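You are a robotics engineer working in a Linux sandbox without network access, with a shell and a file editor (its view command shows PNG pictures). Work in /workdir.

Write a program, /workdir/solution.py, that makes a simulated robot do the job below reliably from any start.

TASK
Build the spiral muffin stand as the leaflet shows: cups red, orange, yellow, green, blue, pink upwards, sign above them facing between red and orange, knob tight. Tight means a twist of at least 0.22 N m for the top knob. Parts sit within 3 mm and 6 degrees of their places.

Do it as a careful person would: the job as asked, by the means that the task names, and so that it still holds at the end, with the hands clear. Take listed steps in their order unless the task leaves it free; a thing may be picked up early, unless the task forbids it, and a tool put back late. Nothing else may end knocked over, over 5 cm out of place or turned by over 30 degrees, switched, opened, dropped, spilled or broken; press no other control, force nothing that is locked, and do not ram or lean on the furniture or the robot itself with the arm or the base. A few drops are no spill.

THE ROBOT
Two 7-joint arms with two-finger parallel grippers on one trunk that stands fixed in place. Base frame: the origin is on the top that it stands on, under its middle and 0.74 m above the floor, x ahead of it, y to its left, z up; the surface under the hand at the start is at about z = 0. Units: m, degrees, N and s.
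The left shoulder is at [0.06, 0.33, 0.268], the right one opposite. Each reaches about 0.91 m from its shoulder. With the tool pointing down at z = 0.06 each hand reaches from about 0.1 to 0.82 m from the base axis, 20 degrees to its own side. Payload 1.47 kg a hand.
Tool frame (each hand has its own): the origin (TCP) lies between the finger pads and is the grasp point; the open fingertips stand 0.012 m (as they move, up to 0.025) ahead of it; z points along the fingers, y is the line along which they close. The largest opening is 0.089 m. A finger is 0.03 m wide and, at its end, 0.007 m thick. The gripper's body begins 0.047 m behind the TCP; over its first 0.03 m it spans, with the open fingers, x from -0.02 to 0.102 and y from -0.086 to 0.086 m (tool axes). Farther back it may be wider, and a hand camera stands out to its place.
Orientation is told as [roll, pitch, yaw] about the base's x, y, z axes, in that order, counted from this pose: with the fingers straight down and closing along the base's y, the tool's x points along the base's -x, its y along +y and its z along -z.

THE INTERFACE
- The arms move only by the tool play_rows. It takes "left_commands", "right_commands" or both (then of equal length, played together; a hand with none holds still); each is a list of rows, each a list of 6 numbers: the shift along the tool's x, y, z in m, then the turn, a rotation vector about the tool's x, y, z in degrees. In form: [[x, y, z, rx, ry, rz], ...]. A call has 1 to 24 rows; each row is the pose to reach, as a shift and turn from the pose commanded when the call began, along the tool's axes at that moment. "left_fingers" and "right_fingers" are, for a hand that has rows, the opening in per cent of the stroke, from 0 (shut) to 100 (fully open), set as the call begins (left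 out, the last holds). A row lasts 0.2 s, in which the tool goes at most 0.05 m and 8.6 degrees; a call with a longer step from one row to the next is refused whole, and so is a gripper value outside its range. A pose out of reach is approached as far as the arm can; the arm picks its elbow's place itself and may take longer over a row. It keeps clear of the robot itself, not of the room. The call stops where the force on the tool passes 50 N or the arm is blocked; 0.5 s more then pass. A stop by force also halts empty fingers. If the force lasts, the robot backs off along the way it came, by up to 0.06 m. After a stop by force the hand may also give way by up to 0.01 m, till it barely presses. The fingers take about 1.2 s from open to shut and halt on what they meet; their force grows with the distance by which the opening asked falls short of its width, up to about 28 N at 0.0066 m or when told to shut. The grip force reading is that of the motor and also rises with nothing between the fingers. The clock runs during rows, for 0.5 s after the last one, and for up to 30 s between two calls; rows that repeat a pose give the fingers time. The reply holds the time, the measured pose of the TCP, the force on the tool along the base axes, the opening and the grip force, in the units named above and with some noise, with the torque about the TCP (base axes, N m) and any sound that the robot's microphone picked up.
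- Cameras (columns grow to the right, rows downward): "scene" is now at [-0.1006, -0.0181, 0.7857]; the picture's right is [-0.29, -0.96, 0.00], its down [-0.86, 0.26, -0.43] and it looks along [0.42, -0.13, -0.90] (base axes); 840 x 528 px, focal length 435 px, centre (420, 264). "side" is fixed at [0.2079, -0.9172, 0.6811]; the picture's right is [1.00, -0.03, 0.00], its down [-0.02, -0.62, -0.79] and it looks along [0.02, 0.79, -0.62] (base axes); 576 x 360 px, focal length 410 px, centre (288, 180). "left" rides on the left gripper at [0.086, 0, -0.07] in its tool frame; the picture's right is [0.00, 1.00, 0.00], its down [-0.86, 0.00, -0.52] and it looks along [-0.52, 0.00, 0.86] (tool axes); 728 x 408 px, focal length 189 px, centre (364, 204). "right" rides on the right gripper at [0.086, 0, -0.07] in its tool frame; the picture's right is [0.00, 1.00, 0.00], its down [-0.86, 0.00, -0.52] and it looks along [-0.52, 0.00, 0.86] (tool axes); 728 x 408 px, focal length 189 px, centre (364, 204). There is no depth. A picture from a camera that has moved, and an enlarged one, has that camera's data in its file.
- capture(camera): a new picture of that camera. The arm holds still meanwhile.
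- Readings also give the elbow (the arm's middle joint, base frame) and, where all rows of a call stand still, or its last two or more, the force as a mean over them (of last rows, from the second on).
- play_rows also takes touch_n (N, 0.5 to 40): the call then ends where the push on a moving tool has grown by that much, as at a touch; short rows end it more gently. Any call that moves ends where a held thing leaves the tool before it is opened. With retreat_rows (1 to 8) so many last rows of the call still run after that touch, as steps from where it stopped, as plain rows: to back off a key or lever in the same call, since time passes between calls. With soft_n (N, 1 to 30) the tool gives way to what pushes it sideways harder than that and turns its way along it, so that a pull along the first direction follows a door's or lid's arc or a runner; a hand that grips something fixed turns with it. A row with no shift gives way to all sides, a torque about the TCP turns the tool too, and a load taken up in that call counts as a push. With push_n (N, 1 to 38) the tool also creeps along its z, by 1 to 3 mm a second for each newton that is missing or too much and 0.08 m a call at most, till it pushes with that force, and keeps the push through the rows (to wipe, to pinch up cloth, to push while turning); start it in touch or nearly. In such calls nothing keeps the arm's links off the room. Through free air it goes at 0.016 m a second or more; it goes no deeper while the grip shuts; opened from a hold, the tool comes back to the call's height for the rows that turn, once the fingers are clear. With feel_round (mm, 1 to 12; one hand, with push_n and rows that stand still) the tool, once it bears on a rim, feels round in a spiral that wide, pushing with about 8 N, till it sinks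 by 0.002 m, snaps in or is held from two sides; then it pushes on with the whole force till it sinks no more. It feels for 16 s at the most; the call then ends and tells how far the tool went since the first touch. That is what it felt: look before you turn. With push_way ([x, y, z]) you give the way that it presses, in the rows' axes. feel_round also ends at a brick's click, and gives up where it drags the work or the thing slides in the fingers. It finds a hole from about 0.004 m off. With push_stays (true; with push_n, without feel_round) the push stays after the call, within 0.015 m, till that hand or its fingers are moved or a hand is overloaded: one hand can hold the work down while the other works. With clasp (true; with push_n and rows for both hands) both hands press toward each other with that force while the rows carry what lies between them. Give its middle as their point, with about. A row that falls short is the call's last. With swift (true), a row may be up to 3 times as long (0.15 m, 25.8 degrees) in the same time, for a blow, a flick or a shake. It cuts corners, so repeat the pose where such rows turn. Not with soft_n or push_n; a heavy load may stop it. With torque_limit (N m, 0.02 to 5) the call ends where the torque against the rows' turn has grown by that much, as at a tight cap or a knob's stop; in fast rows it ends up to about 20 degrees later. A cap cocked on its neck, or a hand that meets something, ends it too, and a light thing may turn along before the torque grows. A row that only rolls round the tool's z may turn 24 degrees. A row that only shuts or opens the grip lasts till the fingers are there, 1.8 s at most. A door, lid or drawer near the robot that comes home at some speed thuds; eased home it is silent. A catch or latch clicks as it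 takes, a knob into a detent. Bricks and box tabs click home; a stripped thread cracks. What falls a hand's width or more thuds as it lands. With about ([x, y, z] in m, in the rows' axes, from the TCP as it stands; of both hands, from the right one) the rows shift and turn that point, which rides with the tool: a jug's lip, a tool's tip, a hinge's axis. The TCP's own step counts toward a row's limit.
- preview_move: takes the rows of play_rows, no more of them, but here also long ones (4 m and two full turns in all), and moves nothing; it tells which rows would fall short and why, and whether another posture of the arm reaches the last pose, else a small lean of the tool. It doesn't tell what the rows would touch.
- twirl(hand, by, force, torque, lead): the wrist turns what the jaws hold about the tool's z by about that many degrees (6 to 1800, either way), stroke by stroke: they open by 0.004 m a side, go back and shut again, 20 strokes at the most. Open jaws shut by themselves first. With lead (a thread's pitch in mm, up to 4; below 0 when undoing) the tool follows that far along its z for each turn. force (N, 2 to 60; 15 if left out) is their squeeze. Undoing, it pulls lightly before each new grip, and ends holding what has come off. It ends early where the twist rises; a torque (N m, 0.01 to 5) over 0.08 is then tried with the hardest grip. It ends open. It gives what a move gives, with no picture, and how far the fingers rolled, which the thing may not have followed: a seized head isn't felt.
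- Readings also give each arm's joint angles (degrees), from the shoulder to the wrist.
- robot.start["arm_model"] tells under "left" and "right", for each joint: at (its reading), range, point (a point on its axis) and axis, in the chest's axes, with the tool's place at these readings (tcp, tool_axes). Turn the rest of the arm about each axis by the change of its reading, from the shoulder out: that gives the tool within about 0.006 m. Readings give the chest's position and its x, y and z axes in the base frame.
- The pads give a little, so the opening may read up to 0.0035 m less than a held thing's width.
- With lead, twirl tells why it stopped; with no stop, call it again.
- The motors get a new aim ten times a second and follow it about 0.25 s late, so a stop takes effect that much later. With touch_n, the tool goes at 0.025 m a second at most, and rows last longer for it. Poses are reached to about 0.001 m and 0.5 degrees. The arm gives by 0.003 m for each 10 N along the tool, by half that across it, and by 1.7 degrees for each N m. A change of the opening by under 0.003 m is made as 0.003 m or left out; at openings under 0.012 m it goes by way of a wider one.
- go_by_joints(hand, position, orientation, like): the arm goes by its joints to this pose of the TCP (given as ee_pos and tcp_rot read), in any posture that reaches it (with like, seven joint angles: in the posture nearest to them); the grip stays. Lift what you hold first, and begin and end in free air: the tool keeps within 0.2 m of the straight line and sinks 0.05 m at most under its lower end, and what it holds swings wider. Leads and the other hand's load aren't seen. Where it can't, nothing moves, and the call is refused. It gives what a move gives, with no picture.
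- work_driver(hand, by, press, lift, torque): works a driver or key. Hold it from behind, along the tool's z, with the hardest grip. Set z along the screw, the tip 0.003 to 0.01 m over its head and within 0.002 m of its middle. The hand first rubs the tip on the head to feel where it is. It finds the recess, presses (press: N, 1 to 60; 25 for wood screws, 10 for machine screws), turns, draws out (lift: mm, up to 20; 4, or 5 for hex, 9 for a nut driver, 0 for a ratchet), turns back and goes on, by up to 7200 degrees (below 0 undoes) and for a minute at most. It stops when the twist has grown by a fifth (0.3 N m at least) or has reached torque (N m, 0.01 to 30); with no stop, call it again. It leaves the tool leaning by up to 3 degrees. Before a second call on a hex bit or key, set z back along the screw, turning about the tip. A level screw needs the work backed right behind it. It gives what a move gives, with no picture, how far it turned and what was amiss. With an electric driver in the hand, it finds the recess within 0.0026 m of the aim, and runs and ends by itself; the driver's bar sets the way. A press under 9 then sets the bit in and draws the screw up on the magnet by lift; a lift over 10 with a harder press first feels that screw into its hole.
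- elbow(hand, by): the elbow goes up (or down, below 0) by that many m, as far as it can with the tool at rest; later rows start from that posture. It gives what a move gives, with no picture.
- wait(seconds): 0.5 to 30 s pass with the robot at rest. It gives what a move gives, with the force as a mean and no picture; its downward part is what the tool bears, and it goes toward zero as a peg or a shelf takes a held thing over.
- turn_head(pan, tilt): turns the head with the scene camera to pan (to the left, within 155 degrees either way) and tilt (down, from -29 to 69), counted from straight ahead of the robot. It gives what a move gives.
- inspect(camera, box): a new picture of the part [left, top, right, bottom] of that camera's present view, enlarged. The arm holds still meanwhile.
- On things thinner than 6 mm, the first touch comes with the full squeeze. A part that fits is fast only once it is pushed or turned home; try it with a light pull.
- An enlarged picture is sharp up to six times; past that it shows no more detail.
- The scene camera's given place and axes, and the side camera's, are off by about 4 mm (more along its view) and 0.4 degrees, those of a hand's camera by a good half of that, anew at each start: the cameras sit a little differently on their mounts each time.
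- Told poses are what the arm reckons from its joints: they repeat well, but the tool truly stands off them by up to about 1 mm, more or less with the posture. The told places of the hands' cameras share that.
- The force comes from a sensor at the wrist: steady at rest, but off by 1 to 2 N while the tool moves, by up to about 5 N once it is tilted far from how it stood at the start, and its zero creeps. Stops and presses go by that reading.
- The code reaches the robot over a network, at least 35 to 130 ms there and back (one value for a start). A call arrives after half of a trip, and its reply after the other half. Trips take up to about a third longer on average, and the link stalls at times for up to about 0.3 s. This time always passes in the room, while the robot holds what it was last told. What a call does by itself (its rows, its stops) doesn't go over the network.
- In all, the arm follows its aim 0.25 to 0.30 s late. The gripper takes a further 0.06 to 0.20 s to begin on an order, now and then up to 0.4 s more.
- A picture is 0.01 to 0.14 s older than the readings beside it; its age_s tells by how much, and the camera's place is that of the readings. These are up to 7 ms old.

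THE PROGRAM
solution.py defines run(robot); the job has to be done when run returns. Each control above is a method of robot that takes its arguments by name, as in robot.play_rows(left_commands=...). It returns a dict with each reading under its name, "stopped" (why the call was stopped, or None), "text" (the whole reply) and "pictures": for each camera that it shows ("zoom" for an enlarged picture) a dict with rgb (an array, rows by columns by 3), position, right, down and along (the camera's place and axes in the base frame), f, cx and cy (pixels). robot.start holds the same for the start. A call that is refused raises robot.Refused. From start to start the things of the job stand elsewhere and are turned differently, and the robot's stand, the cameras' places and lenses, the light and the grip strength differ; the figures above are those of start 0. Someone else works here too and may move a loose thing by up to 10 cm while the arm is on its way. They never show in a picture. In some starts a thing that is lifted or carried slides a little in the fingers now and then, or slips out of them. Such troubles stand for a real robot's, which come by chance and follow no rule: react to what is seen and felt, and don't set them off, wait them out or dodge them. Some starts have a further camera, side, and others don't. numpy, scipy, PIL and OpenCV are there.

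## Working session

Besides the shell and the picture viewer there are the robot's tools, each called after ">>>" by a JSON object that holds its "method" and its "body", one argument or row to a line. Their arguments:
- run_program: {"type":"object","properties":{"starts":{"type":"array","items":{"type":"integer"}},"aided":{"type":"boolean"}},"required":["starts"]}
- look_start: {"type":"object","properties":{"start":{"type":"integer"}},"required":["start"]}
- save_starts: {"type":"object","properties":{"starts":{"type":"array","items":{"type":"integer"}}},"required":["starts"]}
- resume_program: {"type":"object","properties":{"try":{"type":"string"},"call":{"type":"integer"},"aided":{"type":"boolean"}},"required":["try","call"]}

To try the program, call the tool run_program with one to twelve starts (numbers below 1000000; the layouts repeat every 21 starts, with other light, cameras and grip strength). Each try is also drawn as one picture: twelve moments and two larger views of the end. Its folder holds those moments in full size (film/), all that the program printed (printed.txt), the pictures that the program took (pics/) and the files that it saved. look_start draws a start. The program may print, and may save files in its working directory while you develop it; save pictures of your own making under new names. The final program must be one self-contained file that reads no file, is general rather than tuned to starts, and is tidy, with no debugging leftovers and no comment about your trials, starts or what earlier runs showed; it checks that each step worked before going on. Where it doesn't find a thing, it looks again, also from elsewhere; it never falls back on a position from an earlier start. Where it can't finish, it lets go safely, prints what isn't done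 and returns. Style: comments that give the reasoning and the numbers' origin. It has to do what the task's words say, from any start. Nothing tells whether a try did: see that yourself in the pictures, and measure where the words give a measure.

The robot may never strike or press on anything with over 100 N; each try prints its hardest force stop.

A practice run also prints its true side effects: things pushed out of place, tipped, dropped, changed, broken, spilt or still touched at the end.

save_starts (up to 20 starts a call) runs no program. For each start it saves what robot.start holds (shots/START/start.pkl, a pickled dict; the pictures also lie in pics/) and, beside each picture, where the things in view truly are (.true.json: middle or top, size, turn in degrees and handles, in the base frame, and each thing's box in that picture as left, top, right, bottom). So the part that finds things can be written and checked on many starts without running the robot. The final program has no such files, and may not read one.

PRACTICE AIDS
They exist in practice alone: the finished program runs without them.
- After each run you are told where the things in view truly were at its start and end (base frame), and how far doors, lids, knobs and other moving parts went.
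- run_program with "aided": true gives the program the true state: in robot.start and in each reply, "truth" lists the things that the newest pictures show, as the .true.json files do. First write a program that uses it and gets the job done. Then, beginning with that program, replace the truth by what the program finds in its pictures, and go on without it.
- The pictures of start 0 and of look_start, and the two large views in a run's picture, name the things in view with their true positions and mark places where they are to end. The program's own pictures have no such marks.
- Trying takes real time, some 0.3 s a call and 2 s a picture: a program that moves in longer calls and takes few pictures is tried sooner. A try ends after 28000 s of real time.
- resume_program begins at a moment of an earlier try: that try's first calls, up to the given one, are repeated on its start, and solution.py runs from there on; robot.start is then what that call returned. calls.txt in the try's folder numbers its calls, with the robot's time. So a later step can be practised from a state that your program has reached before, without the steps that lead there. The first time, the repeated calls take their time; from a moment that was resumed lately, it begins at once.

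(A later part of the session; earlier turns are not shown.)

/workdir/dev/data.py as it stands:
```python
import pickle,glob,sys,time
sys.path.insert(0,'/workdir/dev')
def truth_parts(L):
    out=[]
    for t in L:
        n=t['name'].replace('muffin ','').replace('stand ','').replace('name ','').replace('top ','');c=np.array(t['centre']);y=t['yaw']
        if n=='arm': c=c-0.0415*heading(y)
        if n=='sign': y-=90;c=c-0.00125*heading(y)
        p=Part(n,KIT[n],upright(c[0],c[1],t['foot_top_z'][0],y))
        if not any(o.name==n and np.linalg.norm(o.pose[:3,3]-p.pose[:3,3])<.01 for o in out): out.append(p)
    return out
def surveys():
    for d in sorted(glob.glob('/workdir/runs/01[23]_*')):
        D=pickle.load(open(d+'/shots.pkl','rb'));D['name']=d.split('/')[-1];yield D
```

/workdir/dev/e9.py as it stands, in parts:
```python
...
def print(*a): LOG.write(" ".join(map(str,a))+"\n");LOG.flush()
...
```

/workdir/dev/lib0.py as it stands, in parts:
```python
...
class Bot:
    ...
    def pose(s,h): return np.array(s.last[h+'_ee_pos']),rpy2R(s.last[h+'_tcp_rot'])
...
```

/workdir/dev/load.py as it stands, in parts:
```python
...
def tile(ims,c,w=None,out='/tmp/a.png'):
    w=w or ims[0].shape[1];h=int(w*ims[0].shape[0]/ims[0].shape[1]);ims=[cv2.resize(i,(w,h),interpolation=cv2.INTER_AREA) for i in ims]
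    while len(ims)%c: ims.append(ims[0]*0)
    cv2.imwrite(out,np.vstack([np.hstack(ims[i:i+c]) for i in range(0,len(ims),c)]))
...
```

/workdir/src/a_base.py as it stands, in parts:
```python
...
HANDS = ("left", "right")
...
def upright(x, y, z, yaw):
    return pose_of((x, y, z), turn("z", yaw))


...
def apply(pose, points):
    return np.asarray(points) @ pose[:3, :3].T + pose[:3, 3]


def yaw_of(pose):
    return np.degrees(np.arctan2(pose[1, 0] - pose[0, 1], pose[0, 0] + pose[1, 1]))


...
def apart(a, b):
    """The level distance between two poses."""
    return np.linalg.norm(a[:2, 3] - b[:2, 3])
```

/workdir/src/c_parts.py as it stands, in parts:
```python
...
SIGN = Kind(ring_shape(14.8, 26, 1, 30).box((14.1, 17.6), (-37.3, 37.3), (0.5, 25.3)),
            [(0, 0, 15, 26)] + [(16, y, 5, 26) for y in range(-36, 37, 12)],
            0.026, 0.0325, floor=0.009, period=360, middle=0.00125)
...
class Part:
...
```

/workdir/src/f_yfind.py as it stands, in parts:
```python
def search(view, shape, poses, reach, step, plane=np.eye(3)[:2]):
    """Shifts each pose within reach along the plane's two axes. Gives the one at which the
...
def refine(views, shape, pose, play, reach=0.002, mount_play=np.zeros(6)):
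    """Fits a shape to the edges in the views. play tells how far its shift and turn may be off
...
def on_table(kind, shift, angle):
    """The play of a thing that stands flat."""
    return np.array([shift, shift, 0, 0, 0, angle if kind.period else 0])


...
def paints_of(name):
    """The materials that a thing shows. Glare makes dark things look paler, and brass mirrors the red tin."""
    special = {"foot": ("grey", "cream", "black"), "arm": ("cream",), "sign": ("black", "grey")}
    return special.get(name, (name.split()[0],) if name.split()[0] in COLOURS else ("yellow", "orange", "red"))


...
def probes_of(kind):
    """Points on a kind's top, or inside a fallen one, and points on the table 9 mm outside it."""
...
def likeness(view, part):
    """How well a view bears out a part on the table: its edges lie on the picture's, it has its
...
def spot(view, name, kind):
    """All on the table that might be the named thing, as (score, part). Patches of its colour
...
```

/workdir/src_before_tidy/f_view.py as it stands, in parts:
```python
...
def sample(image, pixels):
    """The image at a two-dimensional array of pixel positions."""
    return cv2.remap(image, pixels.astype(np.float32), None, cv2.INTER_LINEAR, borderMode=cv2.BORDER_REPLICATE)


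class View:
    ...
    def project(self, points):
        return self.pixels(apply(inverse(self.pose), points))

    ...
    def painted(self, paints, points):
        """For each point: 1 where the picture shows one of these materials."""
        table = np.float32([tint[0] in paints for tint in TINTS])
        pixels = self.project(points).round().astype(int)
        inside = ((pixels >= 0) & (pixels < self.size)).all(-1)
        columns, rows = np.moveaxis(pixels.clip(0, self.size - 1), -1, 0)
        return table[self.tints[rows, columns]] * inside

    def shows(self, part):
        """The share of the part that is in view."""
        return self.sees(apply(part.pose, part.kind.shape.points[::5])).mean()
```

View /tmp/b.png

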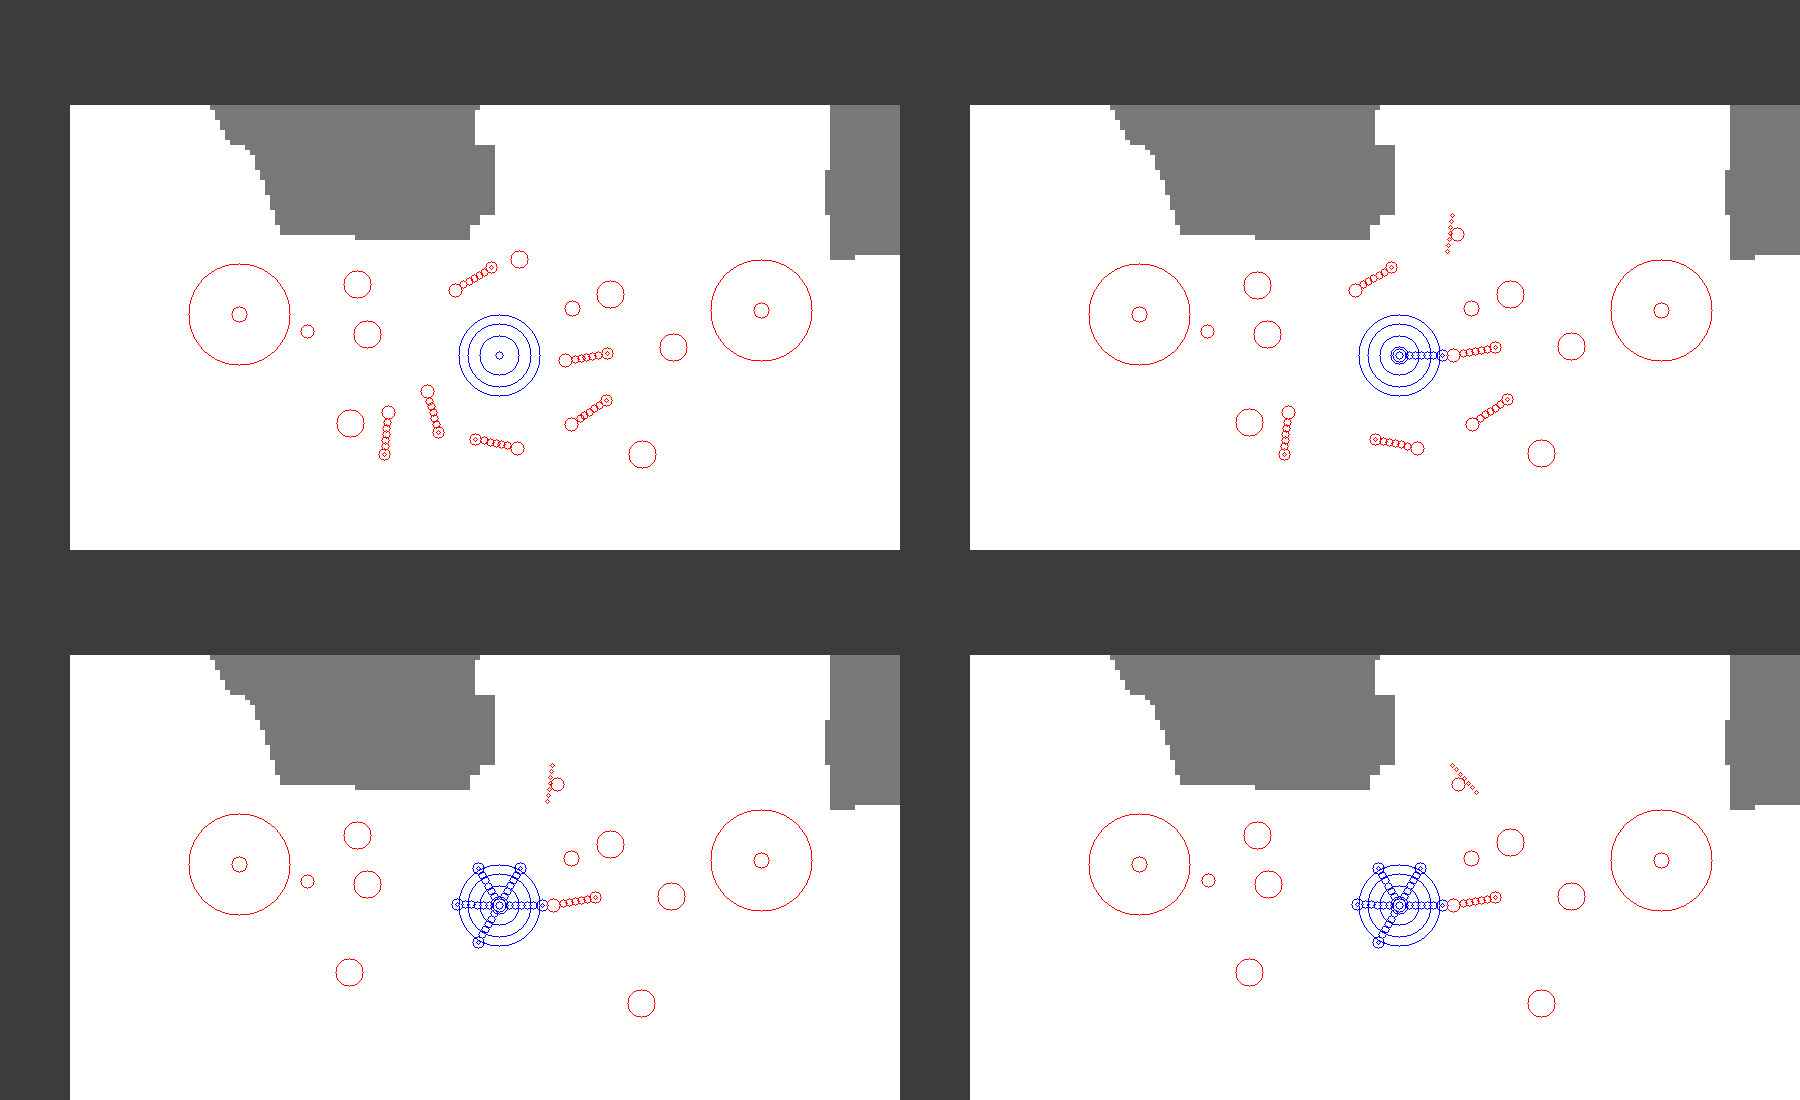

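View /tmp/a.png

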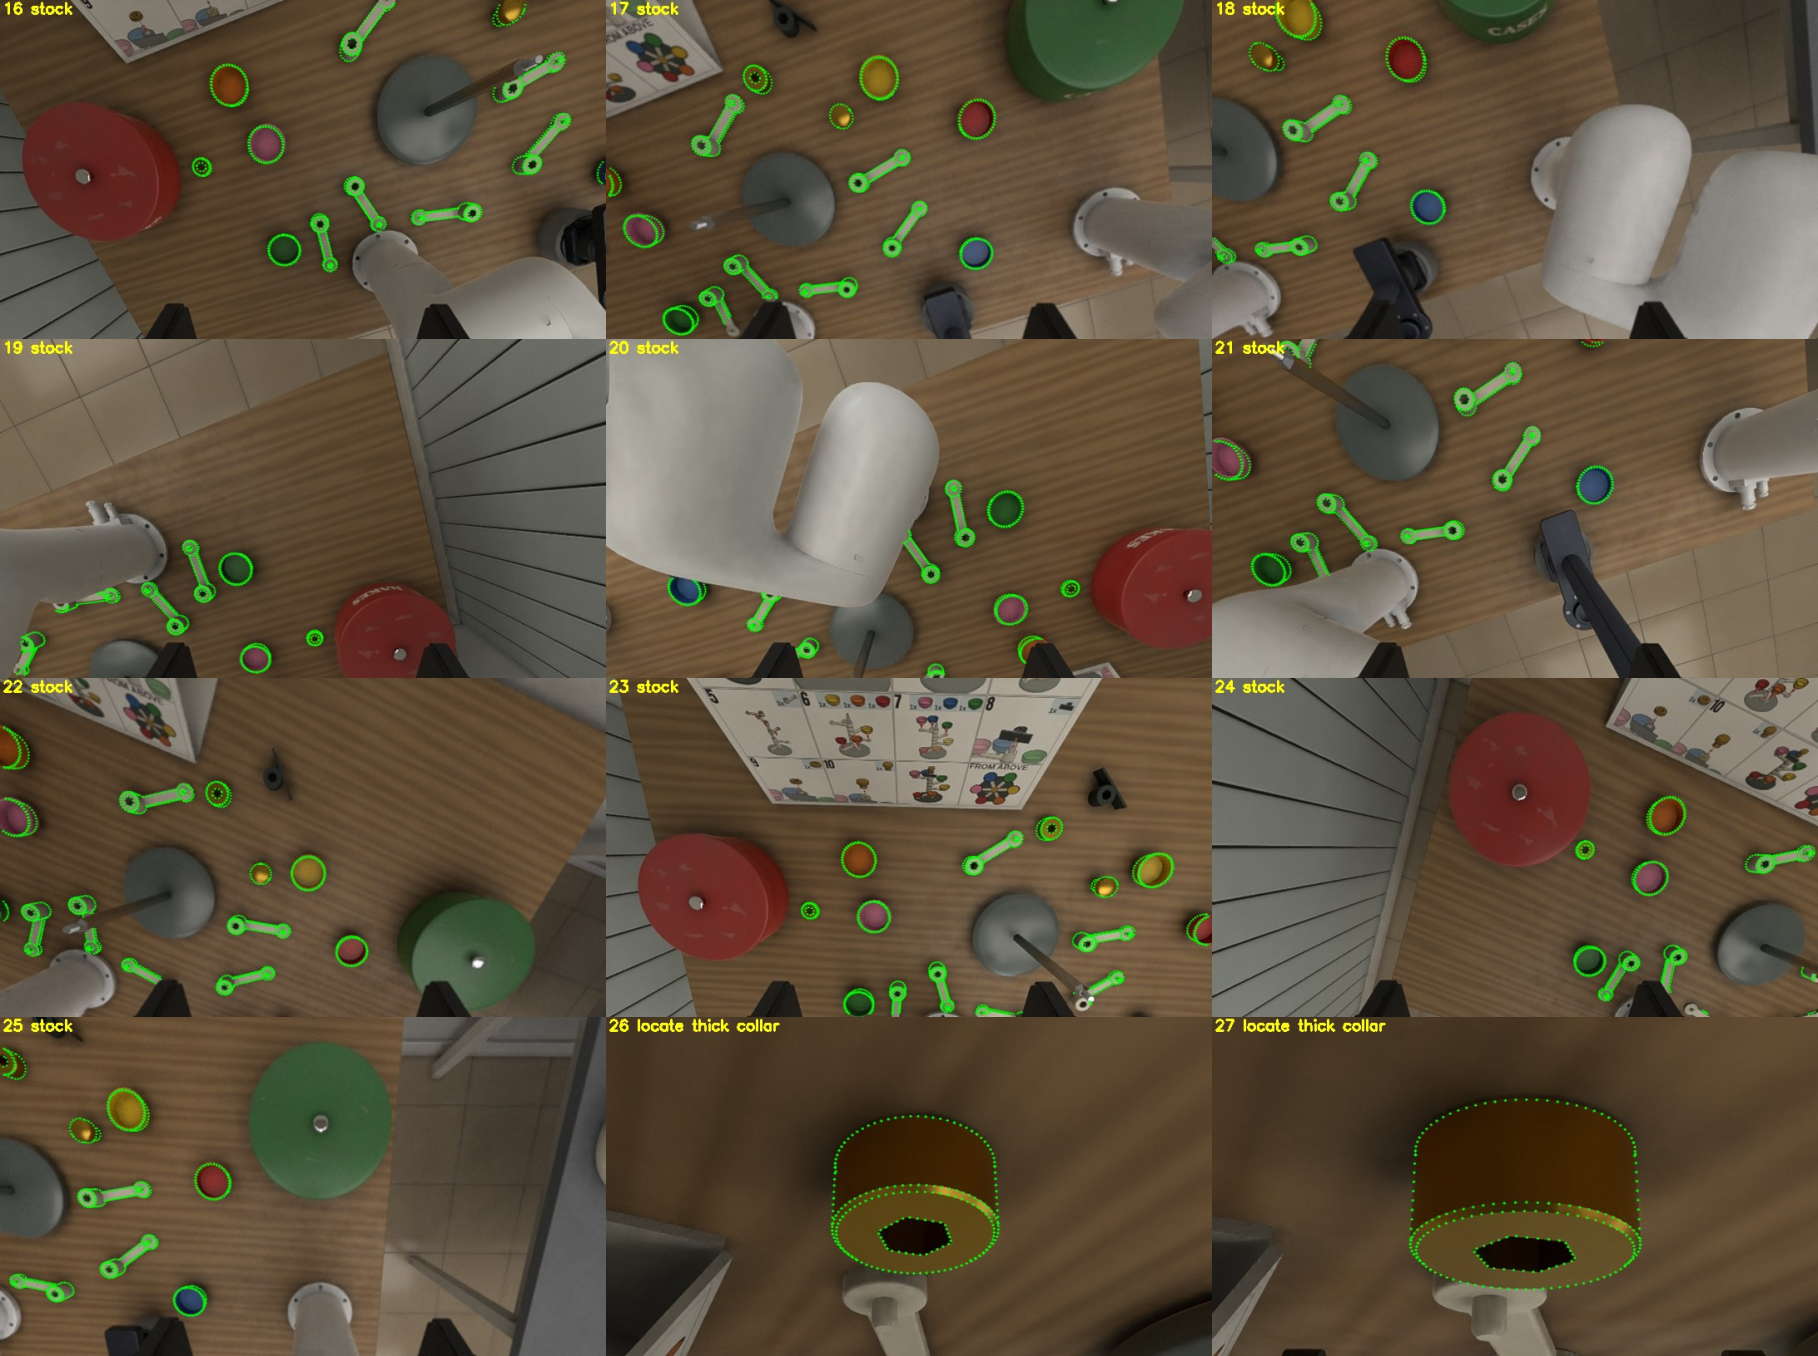

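```bash
cd /workdir; cat > dev/sv.py <<'E'
exec(open('/workdir/dev/load.py').read())
import glob,sys,json
def pic_of(f):
    J=json.load(open(f));J={k:np.array(v) if isinstance(v,list) else v for k,v in J.items()};J['rgb']=cv2.imread(f[:-5]+'.png')[...,::-1].copy();return J
def surveys(run):
    d=glob.glob('/workdir/runs/'+run+'*')[0];S=pickle.load(open(d+'/start.pkl','rb'));W={h:View(S['pictures'][h],h).wood for h in HANDS}
    out=[]
    for f in sorted(glob.glob(d+'/pics/*zoom.json')):
        if json.load(open(f))['position'][2]>0.5:
            P=pic_of(f);own=View(P,'left').wood;h=min(HANDS,key=lambda h:np.abs((W[h]-own)*(1,3,3)).sum())
            v=View(P,h,wood=W[h]);v.file=f;out.append(v)
    return out
E
cat > /tmp/t.py <<'E'
exec(open('/workdir/dev/sv.py').read())
V=surveys('040_start70')[:14];true=Part('sign',SIGN,upright(.532,.084,0,-50));ims=[]
pal=np.uint8([[40,70,110],[220,230,230],[128,128,128],[0,0,0],[0,220,220],[0,160,160],[0,120,255],[0,0,255],[80,80,255],[200,120,255],[0,160,0],[80,220,80],[255,80,0]])
for v in V:
    if v.shows(true)<.5: continue
    s,p=search(v,SIGN.shape,[true.pose],.008,.001);p=Part('sign',SIGN,refine([v],SIGN.shape,p,on_table(SIGN,.005,10),.004)[0])
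    tops=apply(p.pose,probes_of(SIGN)[0])
    print(v.file[-13:],v.camera,v.wood.round(2),'edge %.2f like %.2f paint %.2f'%(s,likeness(v,p),v.painted(paints_of('sign'),tops).mean()),np.median(sample(v.colours,v.project(tops)[None])[0]-v.wood,0).round(2),[(round(a,2),round(yaw_of(b.pose))) for a,b in spot(v,'sign',SIGN) if apart(b.pose,p.pose)<.03])
    u=v.project(p.pose[:3,3]).astype(int).clip(50,v.size-50)
    ims+=[cv2.resize(x[u[1]-50:u[1]+50,u[0]-50:u[0]+50],(300,300),interpolation=0) for x in (v.rgb[...,::-1],pal[v.tints])]
tile(ims,6)
E
python /tmp/t.py
```

```text
072_zoom.json right [4.33 0.23 0.45] edge 0.66 like 0.58 paint 0.51 [-0.52 -0.18 -0.28] [(np.float64(0.59), -49)]
103_zoom.json right [4.33 0.23 0.45] edge 0.62 like 0.52 paint 0.50 [-0.48 -0.11 -0.2 ] [(np.float64(0.51), -49)]
111_zoom.json left [4.43 0.22 0.46] edge 0.78 like 0.72 paint 0.55 [-0.32 -0.14 -0.23] [(np.float64(0.33), 177)]
121_zoom.json left [4.43 0.22 0.46] edge 0.70 like 0.24 paint 0.33 [-0.64 -0.26 -0.38] [(np.float64(0.23), -54)]
247_zoom.json right [4.33 0.23 0.45] edge 0.79 like 0.67 paint 0.50 [-0.33 -0.13 -0.18] [(np.float64(0.47), 82)]
```

View /tmp/a.png

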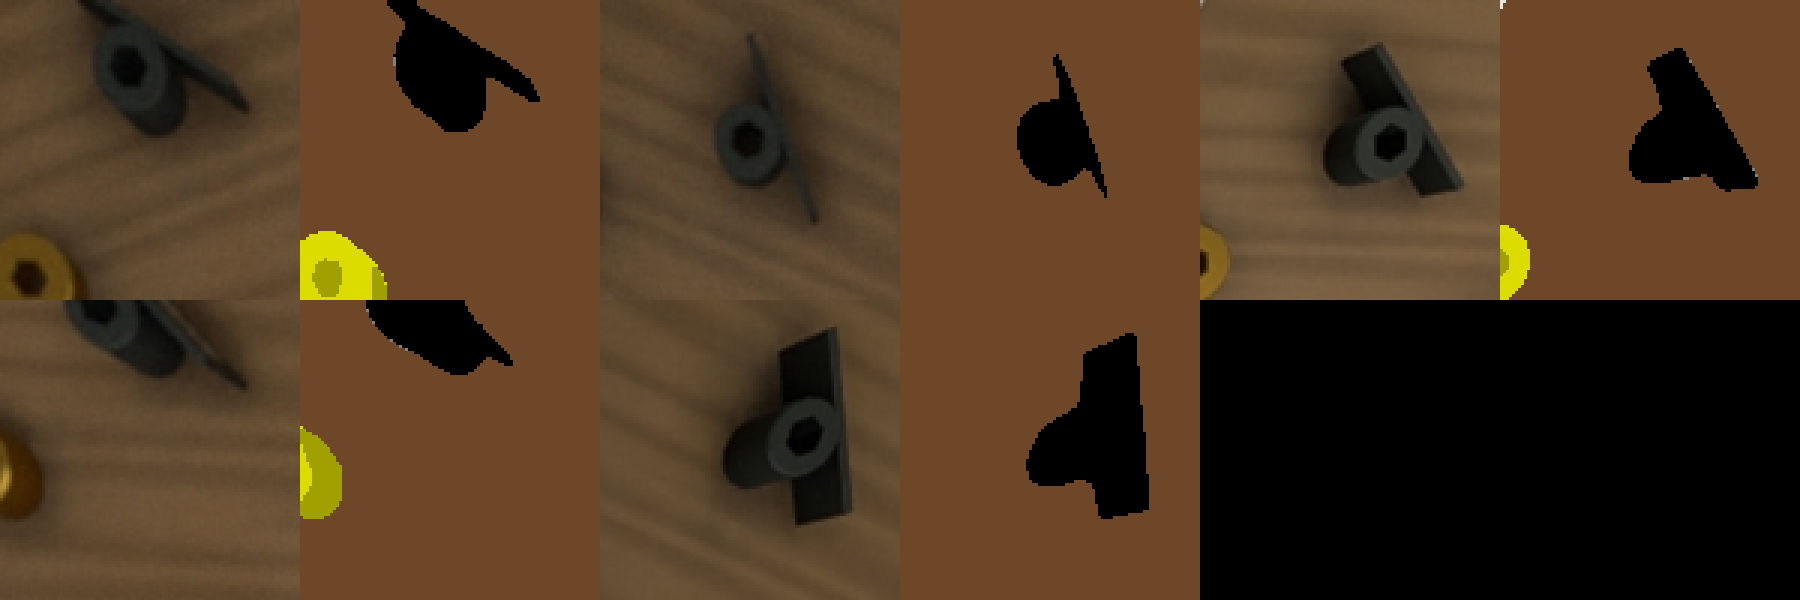

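```bash
cd /workdir; F='grep -v -e route -e spiral -e "swing.off"'; cut -c1-210 runs/040_start48/log.txt | grep -v -e route -e spiral -e "swing off" | awk '$1>795 && $1<960' | head -60; echo; cut -c1-210 runs/040_start81/log.txt | grep -v -e route -e spiral -e "swing off" -e feel -e "  run" | awk '$1>1030 && $1<1400' | head -50; echo;  cut -c1-210 runs/040_start75/log.txt | grep -v -e spiral -e "swing off" -e feel -e "  run" | awk '$1>640 && $1<740' | head -30
```

```text
 795.5 #562   feel 0.09653 [-0.3 0 2] [-0.03 0.08 0]
 796.5 #563   feel 0.09643 [0 -0.2 2.2] [-0.02 0.1 0]
 797.5 #564   feel 0.09643 [0.1 0 1.8] [-0.05 0.06 0]
 798.6 #565   feel 0.09623 [0.1 -0.1 2.5] [-0.02 0.08 0]
 801.4 #568 seat yellow cup [-0.43 0.00 -0.97 mm 0.34 0.72 -0.00] 0.9175 
 804.1 #569 PLAN green cup left 1.859 <181.8 391.2 0.0 y0.0 l0.0> grasp [-0.5947 0.1593 -0.788]
 811.7 #575 locate green cup <180.2 391.2 -0.3 y60.0 l0.0> 0.9412 needed 0.45 moved [-0.82 1.30 -0.33 mm 0.00 0.00 0.00] 
 814.1 #577 locate green cup <179.9 391.2 -0.2 y60.0 l0.0> 0.8991 needed 0.45 moved [-0.17 0.29 0.17 mm 0.00 0.00 0.00] 
 819.0 #579 gripped 0.056 27.8 [-0.3 0.6 0.8] off [0.17 -0.26 -0.37 mm -0.28 -0.30 0.16]
 828.8 #586 in hand green cup [-0.07 0.08 -0.11 mm 0.01 0.50 -0.00] 0.9563 0.056 
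 831.7 #588 in hand green cup [-0.20 -0.34 -0.17 mm -0.01 0.18 -0.00] 0.9159 0.056 
 831.7 #588 line up green cup [2.42 -0.39 0.82 mm 0.00 0.00 0.12] 0.831 0.8252
 837.4 #592   run 0.1311 [0.5 0.1 1.2] [-0.09 0.07 0.03] touch
 841.4 #595   run 0.1311 [0.7 0.5 1] [-0.08 0.04 0.05] touch
 845.4 #598   run 0.1311 [0.1 0.2 0.9] [-0.07 -0.01 0.06] touch
 849.4 #601   run 0.1312 [0.6 0.4 0.9] [-0.09 0.01 0.06] touch
 853.5 #604   run 0.131 [0.3 0.5 1.7] [-0.07 -0.04 0.08] touch
 857.6 #607   run 0.1314 [0.2 0.1 0.8] [-0.04 -0.04 0.05] touch
 861.6 #610   run 0.1312 [0.4 0 1.3] [-0.04 -0.02 0.05] touch
 862.7 #611 TROUBLE the green cup does not go onto its peg
 878.9 #619   run -0.0001223 [0 -0.1 0.5] [-0.06 0.1 0.07] touch
 885.1 #625 cup red cup [-1.49 -1.17 0.03 mm 0.00 0.00 0.00] 1 1
 885.1 #626 cup orange cup [-1.49 -0.48 -0.70 mm 0.00 0.00 0.00] 1 0.983
 885.1 #627 cup yellow cup [-0.88 -0.29 -1.01 mm 0.00 0.00 0.00] 0.9556 0.9915
 897.7 #637 stock 2 views; missing [] errors [] fallen []
 897.7 #637 PLAN green cup left 1.285 <360.8 -78.8 0.0 y0.0 l0.0> grasp [-0.171 0.2962 -0.9397]
 921.7 #647 locate green cup <360.8 -80.3 -0.1 y45.0 l0.0> 1 needed 0.45 moved [-1.02 -1.08 -0.11 mm 0.00 0.00 0.00] 
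 925.1 #649 locate green cup <360.4 -80.1 -0.3 y45.0 l0.0> 0.9632 needed 0.45 moved [-0.16 0.42 -0.16 mm 0.00 0.00 0.00] 
 930.3 #651 gripped 0.0556 27.1 [0 0.5 0.1] off [-0.07 -0.30 0.35 mm 0.07 0.00 0.19]
 939.3 #658 in hand green cup [-0.17 0.03 -0.31 mm 0.01 0.21 0.00] 0.8963 0.0556 
 942.1 #660 in hand green cup [-0.15 -0.07 -0.11 mm 0.01 0.11 0.00] 0.887 0.0556 
 942.1 #660 line up green cup [0.59 -0.38 0.29 mm 0.00 0.00 0.15] 0.9114 0.8709
 947.8 #664   run 0.1309 [0 0.2 1.8] [-0.13 0.08 0.05] touch
 951.9 #667   run 0.1309 [-0.1 0.1 1.4] [-0.11 0.05 0.05] touch
 955.9 #670   run 0.1308 [-0.3 0.2 1.2] [-0.13 0.02 0.05] touch

1043.0 #762 seat sign [-0.04 0.14 -0.45 mm -0.00 -0.47 -0.24] 0.8971 
1044.7 #763 TROUBLE no hand can take the thin collar to its place
1048.0 #766 cup red cup [-0.73 -1.68 1.27 mm 0.00 0.00 0.00] 0.9556 1
1048.0 #767 cup orange cup [-1.53 0.07 1.56 mm 0.00 0.00 0.00] 0.9444 1
1048.0 #768 cup yellow cup [-1.18 0.12 0.85 mm 0.00 0.00 0.00] 0.9556 1
1048.0 #769 cup green cup [-1.26 0.45 -0.37 mm 0.00 0.00 0.00] 0.9556 0.9957
1048.0 #770 cup blue cup [-1.47 0.11 -1.60 mm 0.00 0.00 0.00] 0.9444 0.983
1048.0 #771 cup pink cup [-1.17 -1.60 -1.10 mm 0.00 0.00 0.00] 0.9556 0.9328
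1058.2 #779 stock 2 views; missing [] errors [] fallen []
1058.2 #779 PLAN thin collar right 5.24 <169.9 33.0 0.0 y20.1 l0.0> grasp [-0.1294 -0.483 -0.866]
1085.7 #787 locate thin collar <169.4 31.6 0.1 y81.2 l0.0> 0.9251 needed 0.45 moved [-1.49 0.26 0.07 mm 0.00 0.00 1.16] 
1088.9 #789 locate thin collar <169.6 31.7 -0.3 y81.0 l0.0> 0.96 needed 0.45 moved [0.10 -0.13 -0.35 mm 0.00 0.00 -0.28] 
1093.1 #791 gripped 0.0288 27.6 [-0.1 0.6 0.8] off [-0.47 -0.22 -0.46 mm -0.03 0.30 0.13]
1112.0 #803 PLAN thin collar left 0.9306 <480.0 -160.0 0.0 y0.0 l0.0> grasp [0 0 -1]
1128.3 #815 locate thin collar <479.2 -160.1 -0.3 y-60.8 l0.0> 0.963 needed 0.45 moved [-0.33 -0.69 -0.29 mm 0.00 0.00 -0.76] 
1132.2 #817 locate thin collar <479.1 -160.4 -0.2 y-60.5 l0.0> 0.9788 needed 0.45 moved [0.22 -0.26 0.06 mm 0.00 0.00 0.27] 
1136.4 #819 gripped 0.0288 28.9 [-0.5 0 0.2] off [-0.11 0.16 0.33 mm 0.00 0.00 0.01]
1137.9 #820    STOP play_rows stopped in row 4 (left hand): the held thing left the tool; the commanded pose is now the measured one
1137.9 #820 TROUBLE the thin collar slipped out of the fingers
1144.1 #826 cup red cup [-0.65 -1.51 1.31 mm 0.00 0.00 0.00] 0.9556 1
1144.1 #827 cup orange cup [-1.39 0.08 1.44 mm 0.00 0.00 0.00] 0.9444 1
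1144.1 #828 cup yellow cup [-1.07 0.06 0.78 mm 0.00 0.00 0.00] 0.9556 1
1144.1 #829 cup green cup [-1.29 0.32 -0.51 mm 0.00 0.00 0.00] 0.9556 0.9957
1144.1 #830 cup blue cup [-1.62 0.06 -1.65 mm 0.00 0.00 0.00] 0.9444 0.9872
1144.1 #831 cup pink cup [-1.52 -1.52 -0.88 mm 0.00 0.00 0.00] 0.9556 0.8926
1155.1 #839 stock 2 views; missing [] errors [] fallen []
1155.1 #839 PLAN thin collar right 0.9805 <502.3 -181.4 0.0 y-0.1 l0.0> grasp [0 0 -1]
1162.3 #845 locate thin collar <501.8 -183.0 -0.1 y-60.9 l0.0> 0.9683 needed 0.45 moved [1.18 -1.30 -0.15 mm 0.00 0.00 -0.78] 
1165.6 #847 locate thin collar <501.5 -183.0 -0.1 y-60.6 l0.0> 0.9788 needed 0.45 moved [-0.13 -0.18 0.02 mm 0.00 0.00 0.28] 
1169.8 #849 gripped 0.0288 27.7 [0 0.3 0.4] off [0.16 -0.19 0.27 mm -0.10 0.40 0.15]
1171.0 #850    STOP play_rows stopped in row 4 (right hand): the held thing left the tool; the commanded pose is now the measured one
1171.0 #850 TROUBLE the thin collar slipped out of the fingers
1183.5 #860 cup red cup [-0.97 -2.05 1.16 mm 0.00 0.00 0.00] 0.9556 1
1183.5 #861 cup orange cup [-2.00 0.13 1.34 mm 0.00 0.00 0.00] 0.9444 1
1183.5 #862 cup yellow cup [-1.28 0.46 0.54 mm 0.00 0.00 0.00] 0.9556 1
1183.5 #863 cup green cup [-1.11 0.72 -0.57 mm 0.00 0.00 0.00] 0.9556 1
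1183.5 #864 cup blue cup [-1.29 0.04 -1.54 mm 0.00 0.00 0.00] 0.9444 0.9792
1183.5 #865 cup pink cup [-1.08 -1.83 -1.38 mm 0.00 0.00 0.00] 0.9556 0.9377
1195.4 #874 stock 2 views; missing [] errors [] fallen []
1195.4 #874 PLAN thin collar right 0.9881 <500.7 -183.3 0.0 y-0.2 l0.0> grasp [0 0 -1]
1203.0 #880 locate thin collar <499.7 -184.5 -0.2 y-61.3 l0.0> 0.9788 needed 0.45 moved [0.57 -1.43 -0.18 mm 0.00 0.00 -1.13] 
1206.3 #882 locate thin collar <499.8 -184.7 -0.2 y-61.0 l0.0> 0.9841 needed 0.45 moved [0.21 -0.07 0.01 mm 0.00 0.00 0.26] 
1210.4 #884 gripped 0.0288 28.1 [-0.5 0.6 0.4] off [-0.50 0.51 -0.12 mm 0.00 -0.10 0.16]
1217.8 #892 in hand thin collar [0.10 -0.23 -0.07 mm -0.00 0.01 0.00] 0.9375 0.0288 
1221.3 #894 in hand thin collar [0.07 0.00 -0.06 mm -0.00 -0.01 -0.00] 0.9318 0.0288 
1221.3 #894 line up thin collar [0.56 0.23 0.34 mm 0.00 0.00 0.67] 0.8816 0.8693
1235.1 #905 seat thin collar [-0.03 -0.32 -1.41 mm 0.00 -0.11 -0.06] 0.8681 
1236.6 #906 PLAN knob right 2.202 <419.8 72.5 0.0 y0.0 l0.0> grasp [0 0 -1]
1241.1 #912 locate knob <419.8 71.3 0.1 y0.0 l0.0> 0.886 needed 0.45 moved [0.01 -1.16 0.12 mm 0.00 0.00 0.00] 
1243.8 #914 locate knob <419.6 71.2 0.1 y0.0 l0.0> 0.8034 needed 0.45 moved [-0.16 -0.16 -0.02 mm 0.00 0.00 0.00] 

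 646.4 #429 in hand arm [-0.23 0.07 -0.20 mm -0.01 -0.03 -0.02] 0.8931 0.0295 
 649.5 #431 in hand arm [-0.11 0.05 -0.05 mm -0.01 0.00 0.04] 0.9093 0.0295 
 649.5 #431 line up arm [-0.06 0.02 -0.18 mm 0.00 0.00 -0.00] 0.9153 0.9259
 676.0 #452 seat arm [-0.31 0.20 -0.71 mm 0.00 1.04 0.75] 0.9114 
 678.2 #453 PLAN arm right 2.29 <100.8 232.9 0.0 y-151.3 l0.0> grasp [0.3957 -0.4716 -0.788]
 681.5 #455 route right [[27, 19, 61, 86, -10, 122, 10], [31, 39, 43, 98, 16, 53, 79], [40, 33, 38, 111, 28, 43, 73]]
 684.0 #457    REFUSED swing right [31 39 43 98 16 53 79] [40 33 38 111 28 43 73]
 684.0 #457 route right [[31, 39, 42, 98, 16, 54, 78], [40, 33, 38, 111, 28, 43, 73]]
 684.0 #458    REFUSED swing right [31 39 42 98 16 54 78] [40 33 38 111 28 43 73]
 684.0 #458 route right [[31, 39, 42, 98, 16, 54, 78], [40, 33, 38, 111, 28, 43, 73]]
 684.0 #459    REFUSED swing right [31 39 42 98 16 54 78] [40 33 38 111 28 43 73]
 684.0 #459 route right [[31, 39, 42, 98, 16, 54, 78], [40, 33, 38, 111, 28, 43, 73]]
 684.0 #460    REFUSED swing right [31 39 42 98 16 54 78] [40 33 38 111 28 43 73]
 684.0 #460 route right [[31, 39, 42, 98, 16, 54, 78], [40, 33, 38, 111, 28, 43, 73]]
 684.0 #461    REFUSED swing right [31 39 42 98 16 54 78] [40 33 38 111 28 43 73]
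 684.0 #461 route right [[31, 39, 42, 98, 16, 54, 78], [40, 33, 38, 111, 28, 43, 73]]
 684.0 #462    REFUSED swing right [31 39 42 98 16 54 78] [40 33 38 111 28 43 73]
 684.0 #462 TROUBLE the right arm found no free way
 684.0 #463 route right [[31, 39, 42, 98, 16, 54, 78], [15, -20, 0, 55, 0, 145, 0]]
 690.0 #467 route left [[13, -20, 1, 55, 0, 145, -1], [15, -66, 6, 131, 7, 100, 0]]
 693.1 #471 route left [[15, -66, 6, 131, 6, 100, 0], [15, -20, 0, 55, 0, 145, 0]]
 696.5 #473 route right [[16, -20, 0, 55, 0, 145, 0], [16, -66, 4, 131, 4, 100, 0]]
 699.6 #477 stock 2 views; missing [] errors [] fallen []
 699.6 #477 PLAN arm left 3.123 <98.9 232.9 0.0 y-151.4 l0.0> grasp [0.2106 -0.5785 -0.788]
 711.3 #478 route right [[17, -66, 4, 131, 4, 100, 1], [15, -20, 0, 55, 0, 145, 0]]
 714.4 #480 route left [[12, -20, 1, 55, 0, 145, -1], [29, -27, 26, 166, 16, 78, -2]]
 719.9 #487 locate arm <98.7 234.1 -0.1 y-151.3 l0.0> 0.8507 needed 0.45 moved [-0.40 -1.16 -0.07 mm 0.00 0.00 0.15] 
 722.0 #489 locate arm <98.7 234.0 -0.2 y-151.3 l0.0> 0.8301 needed 0.45 moved [0.07 0.02 -0.17 mm 0.00 0.00 0.01] 
 726.1 #491 gripped 0.0295 26.2 [-0.3 -0.2 0.1] off [0.06 -0.02 -0.45 mm -0.27 -0.10 0.42]
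 727.5 #492 route left [[29, -27, 25, 166, 16, 78, -3], [-59, 13, 75, 109, 12, 135, 11], [-15, 35, 100, 100, -5, 112, 53]]
```

```bash
cd /workdir; wc -l src/*.py; cat src/a_base.py src/b_shape.py
```

```text
   100 src/a_base.py
    94 src/b_shape.py
   204 src/c_parts.py
   124 src/d_arm.py
   237 src/e_room.py
   124 src/f_view.py
   201 src/f_yfind.py
   118 src/g_rig.py
   212 src/h_eyes.py
   287 src/i_plan.py
   432 src/j_job.py
  2133 total
"""Builds the spiral muffin stand of the leaflet.

Each part has an edge model, which is fitted to the hand cameras' pictures: from above to find it,
from close by to grip it, and in one picture with the post or peg to line it up. A planner picks the
hand, the grip and the arm's way, since the robot keeps clear of itself but not of the room. One
hand works at a time and feels each part down to its seat, which is then checked by sight. After any
trouble the hands are freed, the table is surveyed anew and the step is tried again.
"""
import contextlib
import copy
import functools
import itertools
from dataclasses import dataclass

import cv2
import numpy as np
from scipy import ndimage
from scipy.spatial import ConvexHull
from scipy.spatial.transform import Rotation

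# ---------------------------------------------------------------------------------------------
# Poses: 4 x 4 matrices in metres; angles are degrees unless a name or docstring says otherwise.
# ---------------------------------------------------------------------------------------------
HANDS = ("left", "right")
OTHER = {"left": "right", "right": "left"}
TOOL_DOWN = np.diag([-1.0, 1.0, -1.0])  # the tool's axes at roll = pitch = yaw = 0
UP = np.array([0.0, 0.0, 1.0])


def pose_of(position=(0, 0, 0), axes=np.eye(3)):
    pose = np.eye(4)
    pose[:3, :3], pose[:3, 3] = axes, position
    return pose


def turn(axis, angle):
    return Rotation.from_euler(axis, angle, degrees=True).as_matrix()


def upright(x, y, z, yaw):
    return pose_of((x, y, z), turn("z", yaw))


def nudge(change):
    """The pose for a shift (first three numbers) and a rotation vector (last three)."""
    return pose_of(change[:3], Rotation.from_rotvec(change[3:6], degrees=True).as_matrix())


def change_of(pose):
    """The reverse of nudge."""
    return np.r_[pose[:3, 3], Rotation.from_matrix(pose[:3, :3]).as_rotvec(degrees=True)]


def shifted(pose, shift):
    return pose_of(pose[:3, 3] + shift, pose[:3, :3])


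def inverse(pose):
    return pose_of(-pose[:3, 3] @ pose[:3, :3], pose[:3, :3].T)


def apply(pose, points):
    return np.asarray(points) @ pose[:3, :3].T + pose[:3, 3]


def yaw_of(pose):
    return np.degrees(np.arctan2(pose[1, 0] - pose[0, 1], pose[0, 0] + pose[1, 1]))


def lean_of(pose):
    return np.degrees(np.arccos(np.clip(pose[2, 2], -1, 1)))


def wrap(angle, period=360.0):
    return (angle + period / 2) % period - period / 2


def heading(angle):
    angle = np.radians(angle)
    return np.stack([np.cos(angle), np.sin(angle), np.zeros_like(angle)], -1)


def unit(vectors):
    return vectors / np.maximum(np.linalg.norm(vectors, axis=-1, keepdims=True), 1e-12)


def distance(a, b):
    """How far two poses are shifted and turned against each other."""
    return np.linalg.norm(change_of(inverse(a) @ b).reshape(2, 3), axis=1)


def alike(a, b, within):
    """Whether poses differ by less than this in place, and in their axes at 0.1 m from it."""
    return np.abs((a - b) * (0.1, 0.1, 0.1, 1)).max((-2, -1)) < within


def apart(a, b):
    """The level distance between two poses."""
    return np.linalg.norm(a[:2, 3] - b[:2, 3])


# ---------------------------------------------------------------------------------------------
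# Shapes: the edges that a camera can see of a thing, and the convex solids that hide them.
# ---------------------------------------------------------------------------------------------
class Shape:
    """A thing in its own frame, built from convex solids. Sizes are given in millimetres."""

    def __init__(self, spacing=1.5):
        self.spacing = spacing
        self.points, self.tangents = np.empty((0, 3)), np.empty((0, 3))
        self.planes, self.firsts = np.empty((0, 4)), []  # all solids' faces, and each solid's first
        self.cones, self.rounded = [], np.empty(0, bool)

    def _add_edge(self, points, tangents, rounded=False):
        self.points = np.r_[self.points, points / 1000]
        self.rounded = np.r_[self.rounded, np.full(len(points), rounded)]
        self.tangents = np.r_[self.tangents, unit(tangents)]

    def _add_solid(self, corners):
        planes = np.unique(ConvexHull(corners / 1000).equations.round(7), axis=0)
        planes[:, 3] += 0.00012  # a little smaller, so that a solid does not hide its own edges
        self.firsts.append(len(self.planes))
        self.planes = np.r_[self.planes, planes]

    def line(self, a, b):
        count = int(np.linalg.norm(b - a) / self.spacing)
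        share = (np.arange(count)[:, None] + 0.5) / max(count, 1)
        self._add_edge(a + share * (b - a), np.tile(b - a, (count, 1)))
        return self

    def outline(self, corners):
        for a, b in zip(corners, np.roll(corners, 1, 0)):
            self.line(a, b)
        return self

    def circle(self, radius, z, x=0.0, rounded=False):
        angles = np.linspace(0, 360, int(2 * np.pi * radius / self.spacing), endpoint=False)
        self._add_edge(heading(angles) * radius + (x, 0, z), heading(angles + 90), rounded)
        return self

    def turned(self, profile, x=0.0, dome=np.inf):
        """A convex solid of revolution from its (radius, height) corners, lowest first. Corners
        higher than dome are rounded: they show only as part of the outline."""
        ring = heading(np.arange(0, 360, 15.0))
        self._add_solid(np.concatenate([ring * radius + (x, 0, z) for radius, z in profile]))
        for radius, z in profile:
            self.circle(radius, z, x, z > dome)
        self.cones += [np.r_[x, low, high] / 1000 for low, high in zip(profile, profile[1:])]
        return self

    def prism(self, low, high):
        self._add_solid(np.r_[low, high])
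        for a, b in zip(low, high):
            self.line(a, b)
        return self.outline(low).outline(high)

    def box(self, xs, ys, zs):
        plan = [(xs[0], ys[0]), (xs[1], ys[0]), (xs[1], ys[1]), (xs[0], ys[1])]
        return self.prism(*(np.c_[plan, np.full(4, float(z))] for z in zs))

    def hides(self, points, eye):
        """Which points lie behind or inside this thing, seen from the eye (own frame)."""
        start = self.planes[:, :3] @ points.T + self.planes[:, 3:]
        slope = (self.planes @ np.r_[eye, 1])[:, None] - start
        crossing = -start / np.where(np.abs(slope) < 1e-12, 1e-12, slope)
        enters = np.maximum.reduceat(np.where(slope < 0, crossing, 0), self.firsts)
        leaves = np.minimum.reduceat(np.where(slope >= 0, crossing, 1), self.firsts)
        return (enters.clip(0) < leaves.clip(None, 1)).any(0)

    def edges(self, eye):
        """Points and directions of the edges and round flanks that the eye sees (own frame)."""
        soft, shown = self.points[self.rounded], ~self.rounded
        if len(soft):
            shown[self.rounded] = ~self.hides(soft + 0.005 * unit(soft - eye), eye)
        points, tangents = [self.points[shown]], [self.tangents[shown]]
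        for x, r0, z0, r1, z1 in self.cones:
            count = int(1000 * np.hypot(r1 - r0, z1 - z0) / self.spacing)
            reach = max(np.hypot(eye[0] - x, eye[1]), 1e-9)
            # The sight line grazes a cone where its radius, carried on to the eye's height,
            # is the eye's distance from the axis times the cosine of the angle between them.
            cosine = (r0 + (r1 - r0) * (eye[2] - z0) / (z1 - z0)) / reach
            for side in (-1, 1) if count and abs(cosine) < 1 else ():
                out = heading(np.degrees(np.arctan2(eye[1], eye[0] - x) + side * np.arccos(cosine)))
                a, b = out * r0 + (x, 0, z0), out * r1 + (x, 0, z1)
                points.append(a + (np.arange(count)[:, None] + 0.5) / count * (b - a))
                tangents.append(np.tile(unit(b - a), (count, 1)))
        points, tangents = np.concatenate(points), np.concatenate(tangents)
        seen = ~self.hides(points, eye)
        return points[seen], tangents[seen]


def hexagon(across_flats, z, yaw=0.0):
    """Corners of a hexagon with a flat facing along yaw."""
    return heading(np.arange(30, 390, 60.0) + yaw) * across_flats / np.sqrt(3) + (0, 0, z)
```

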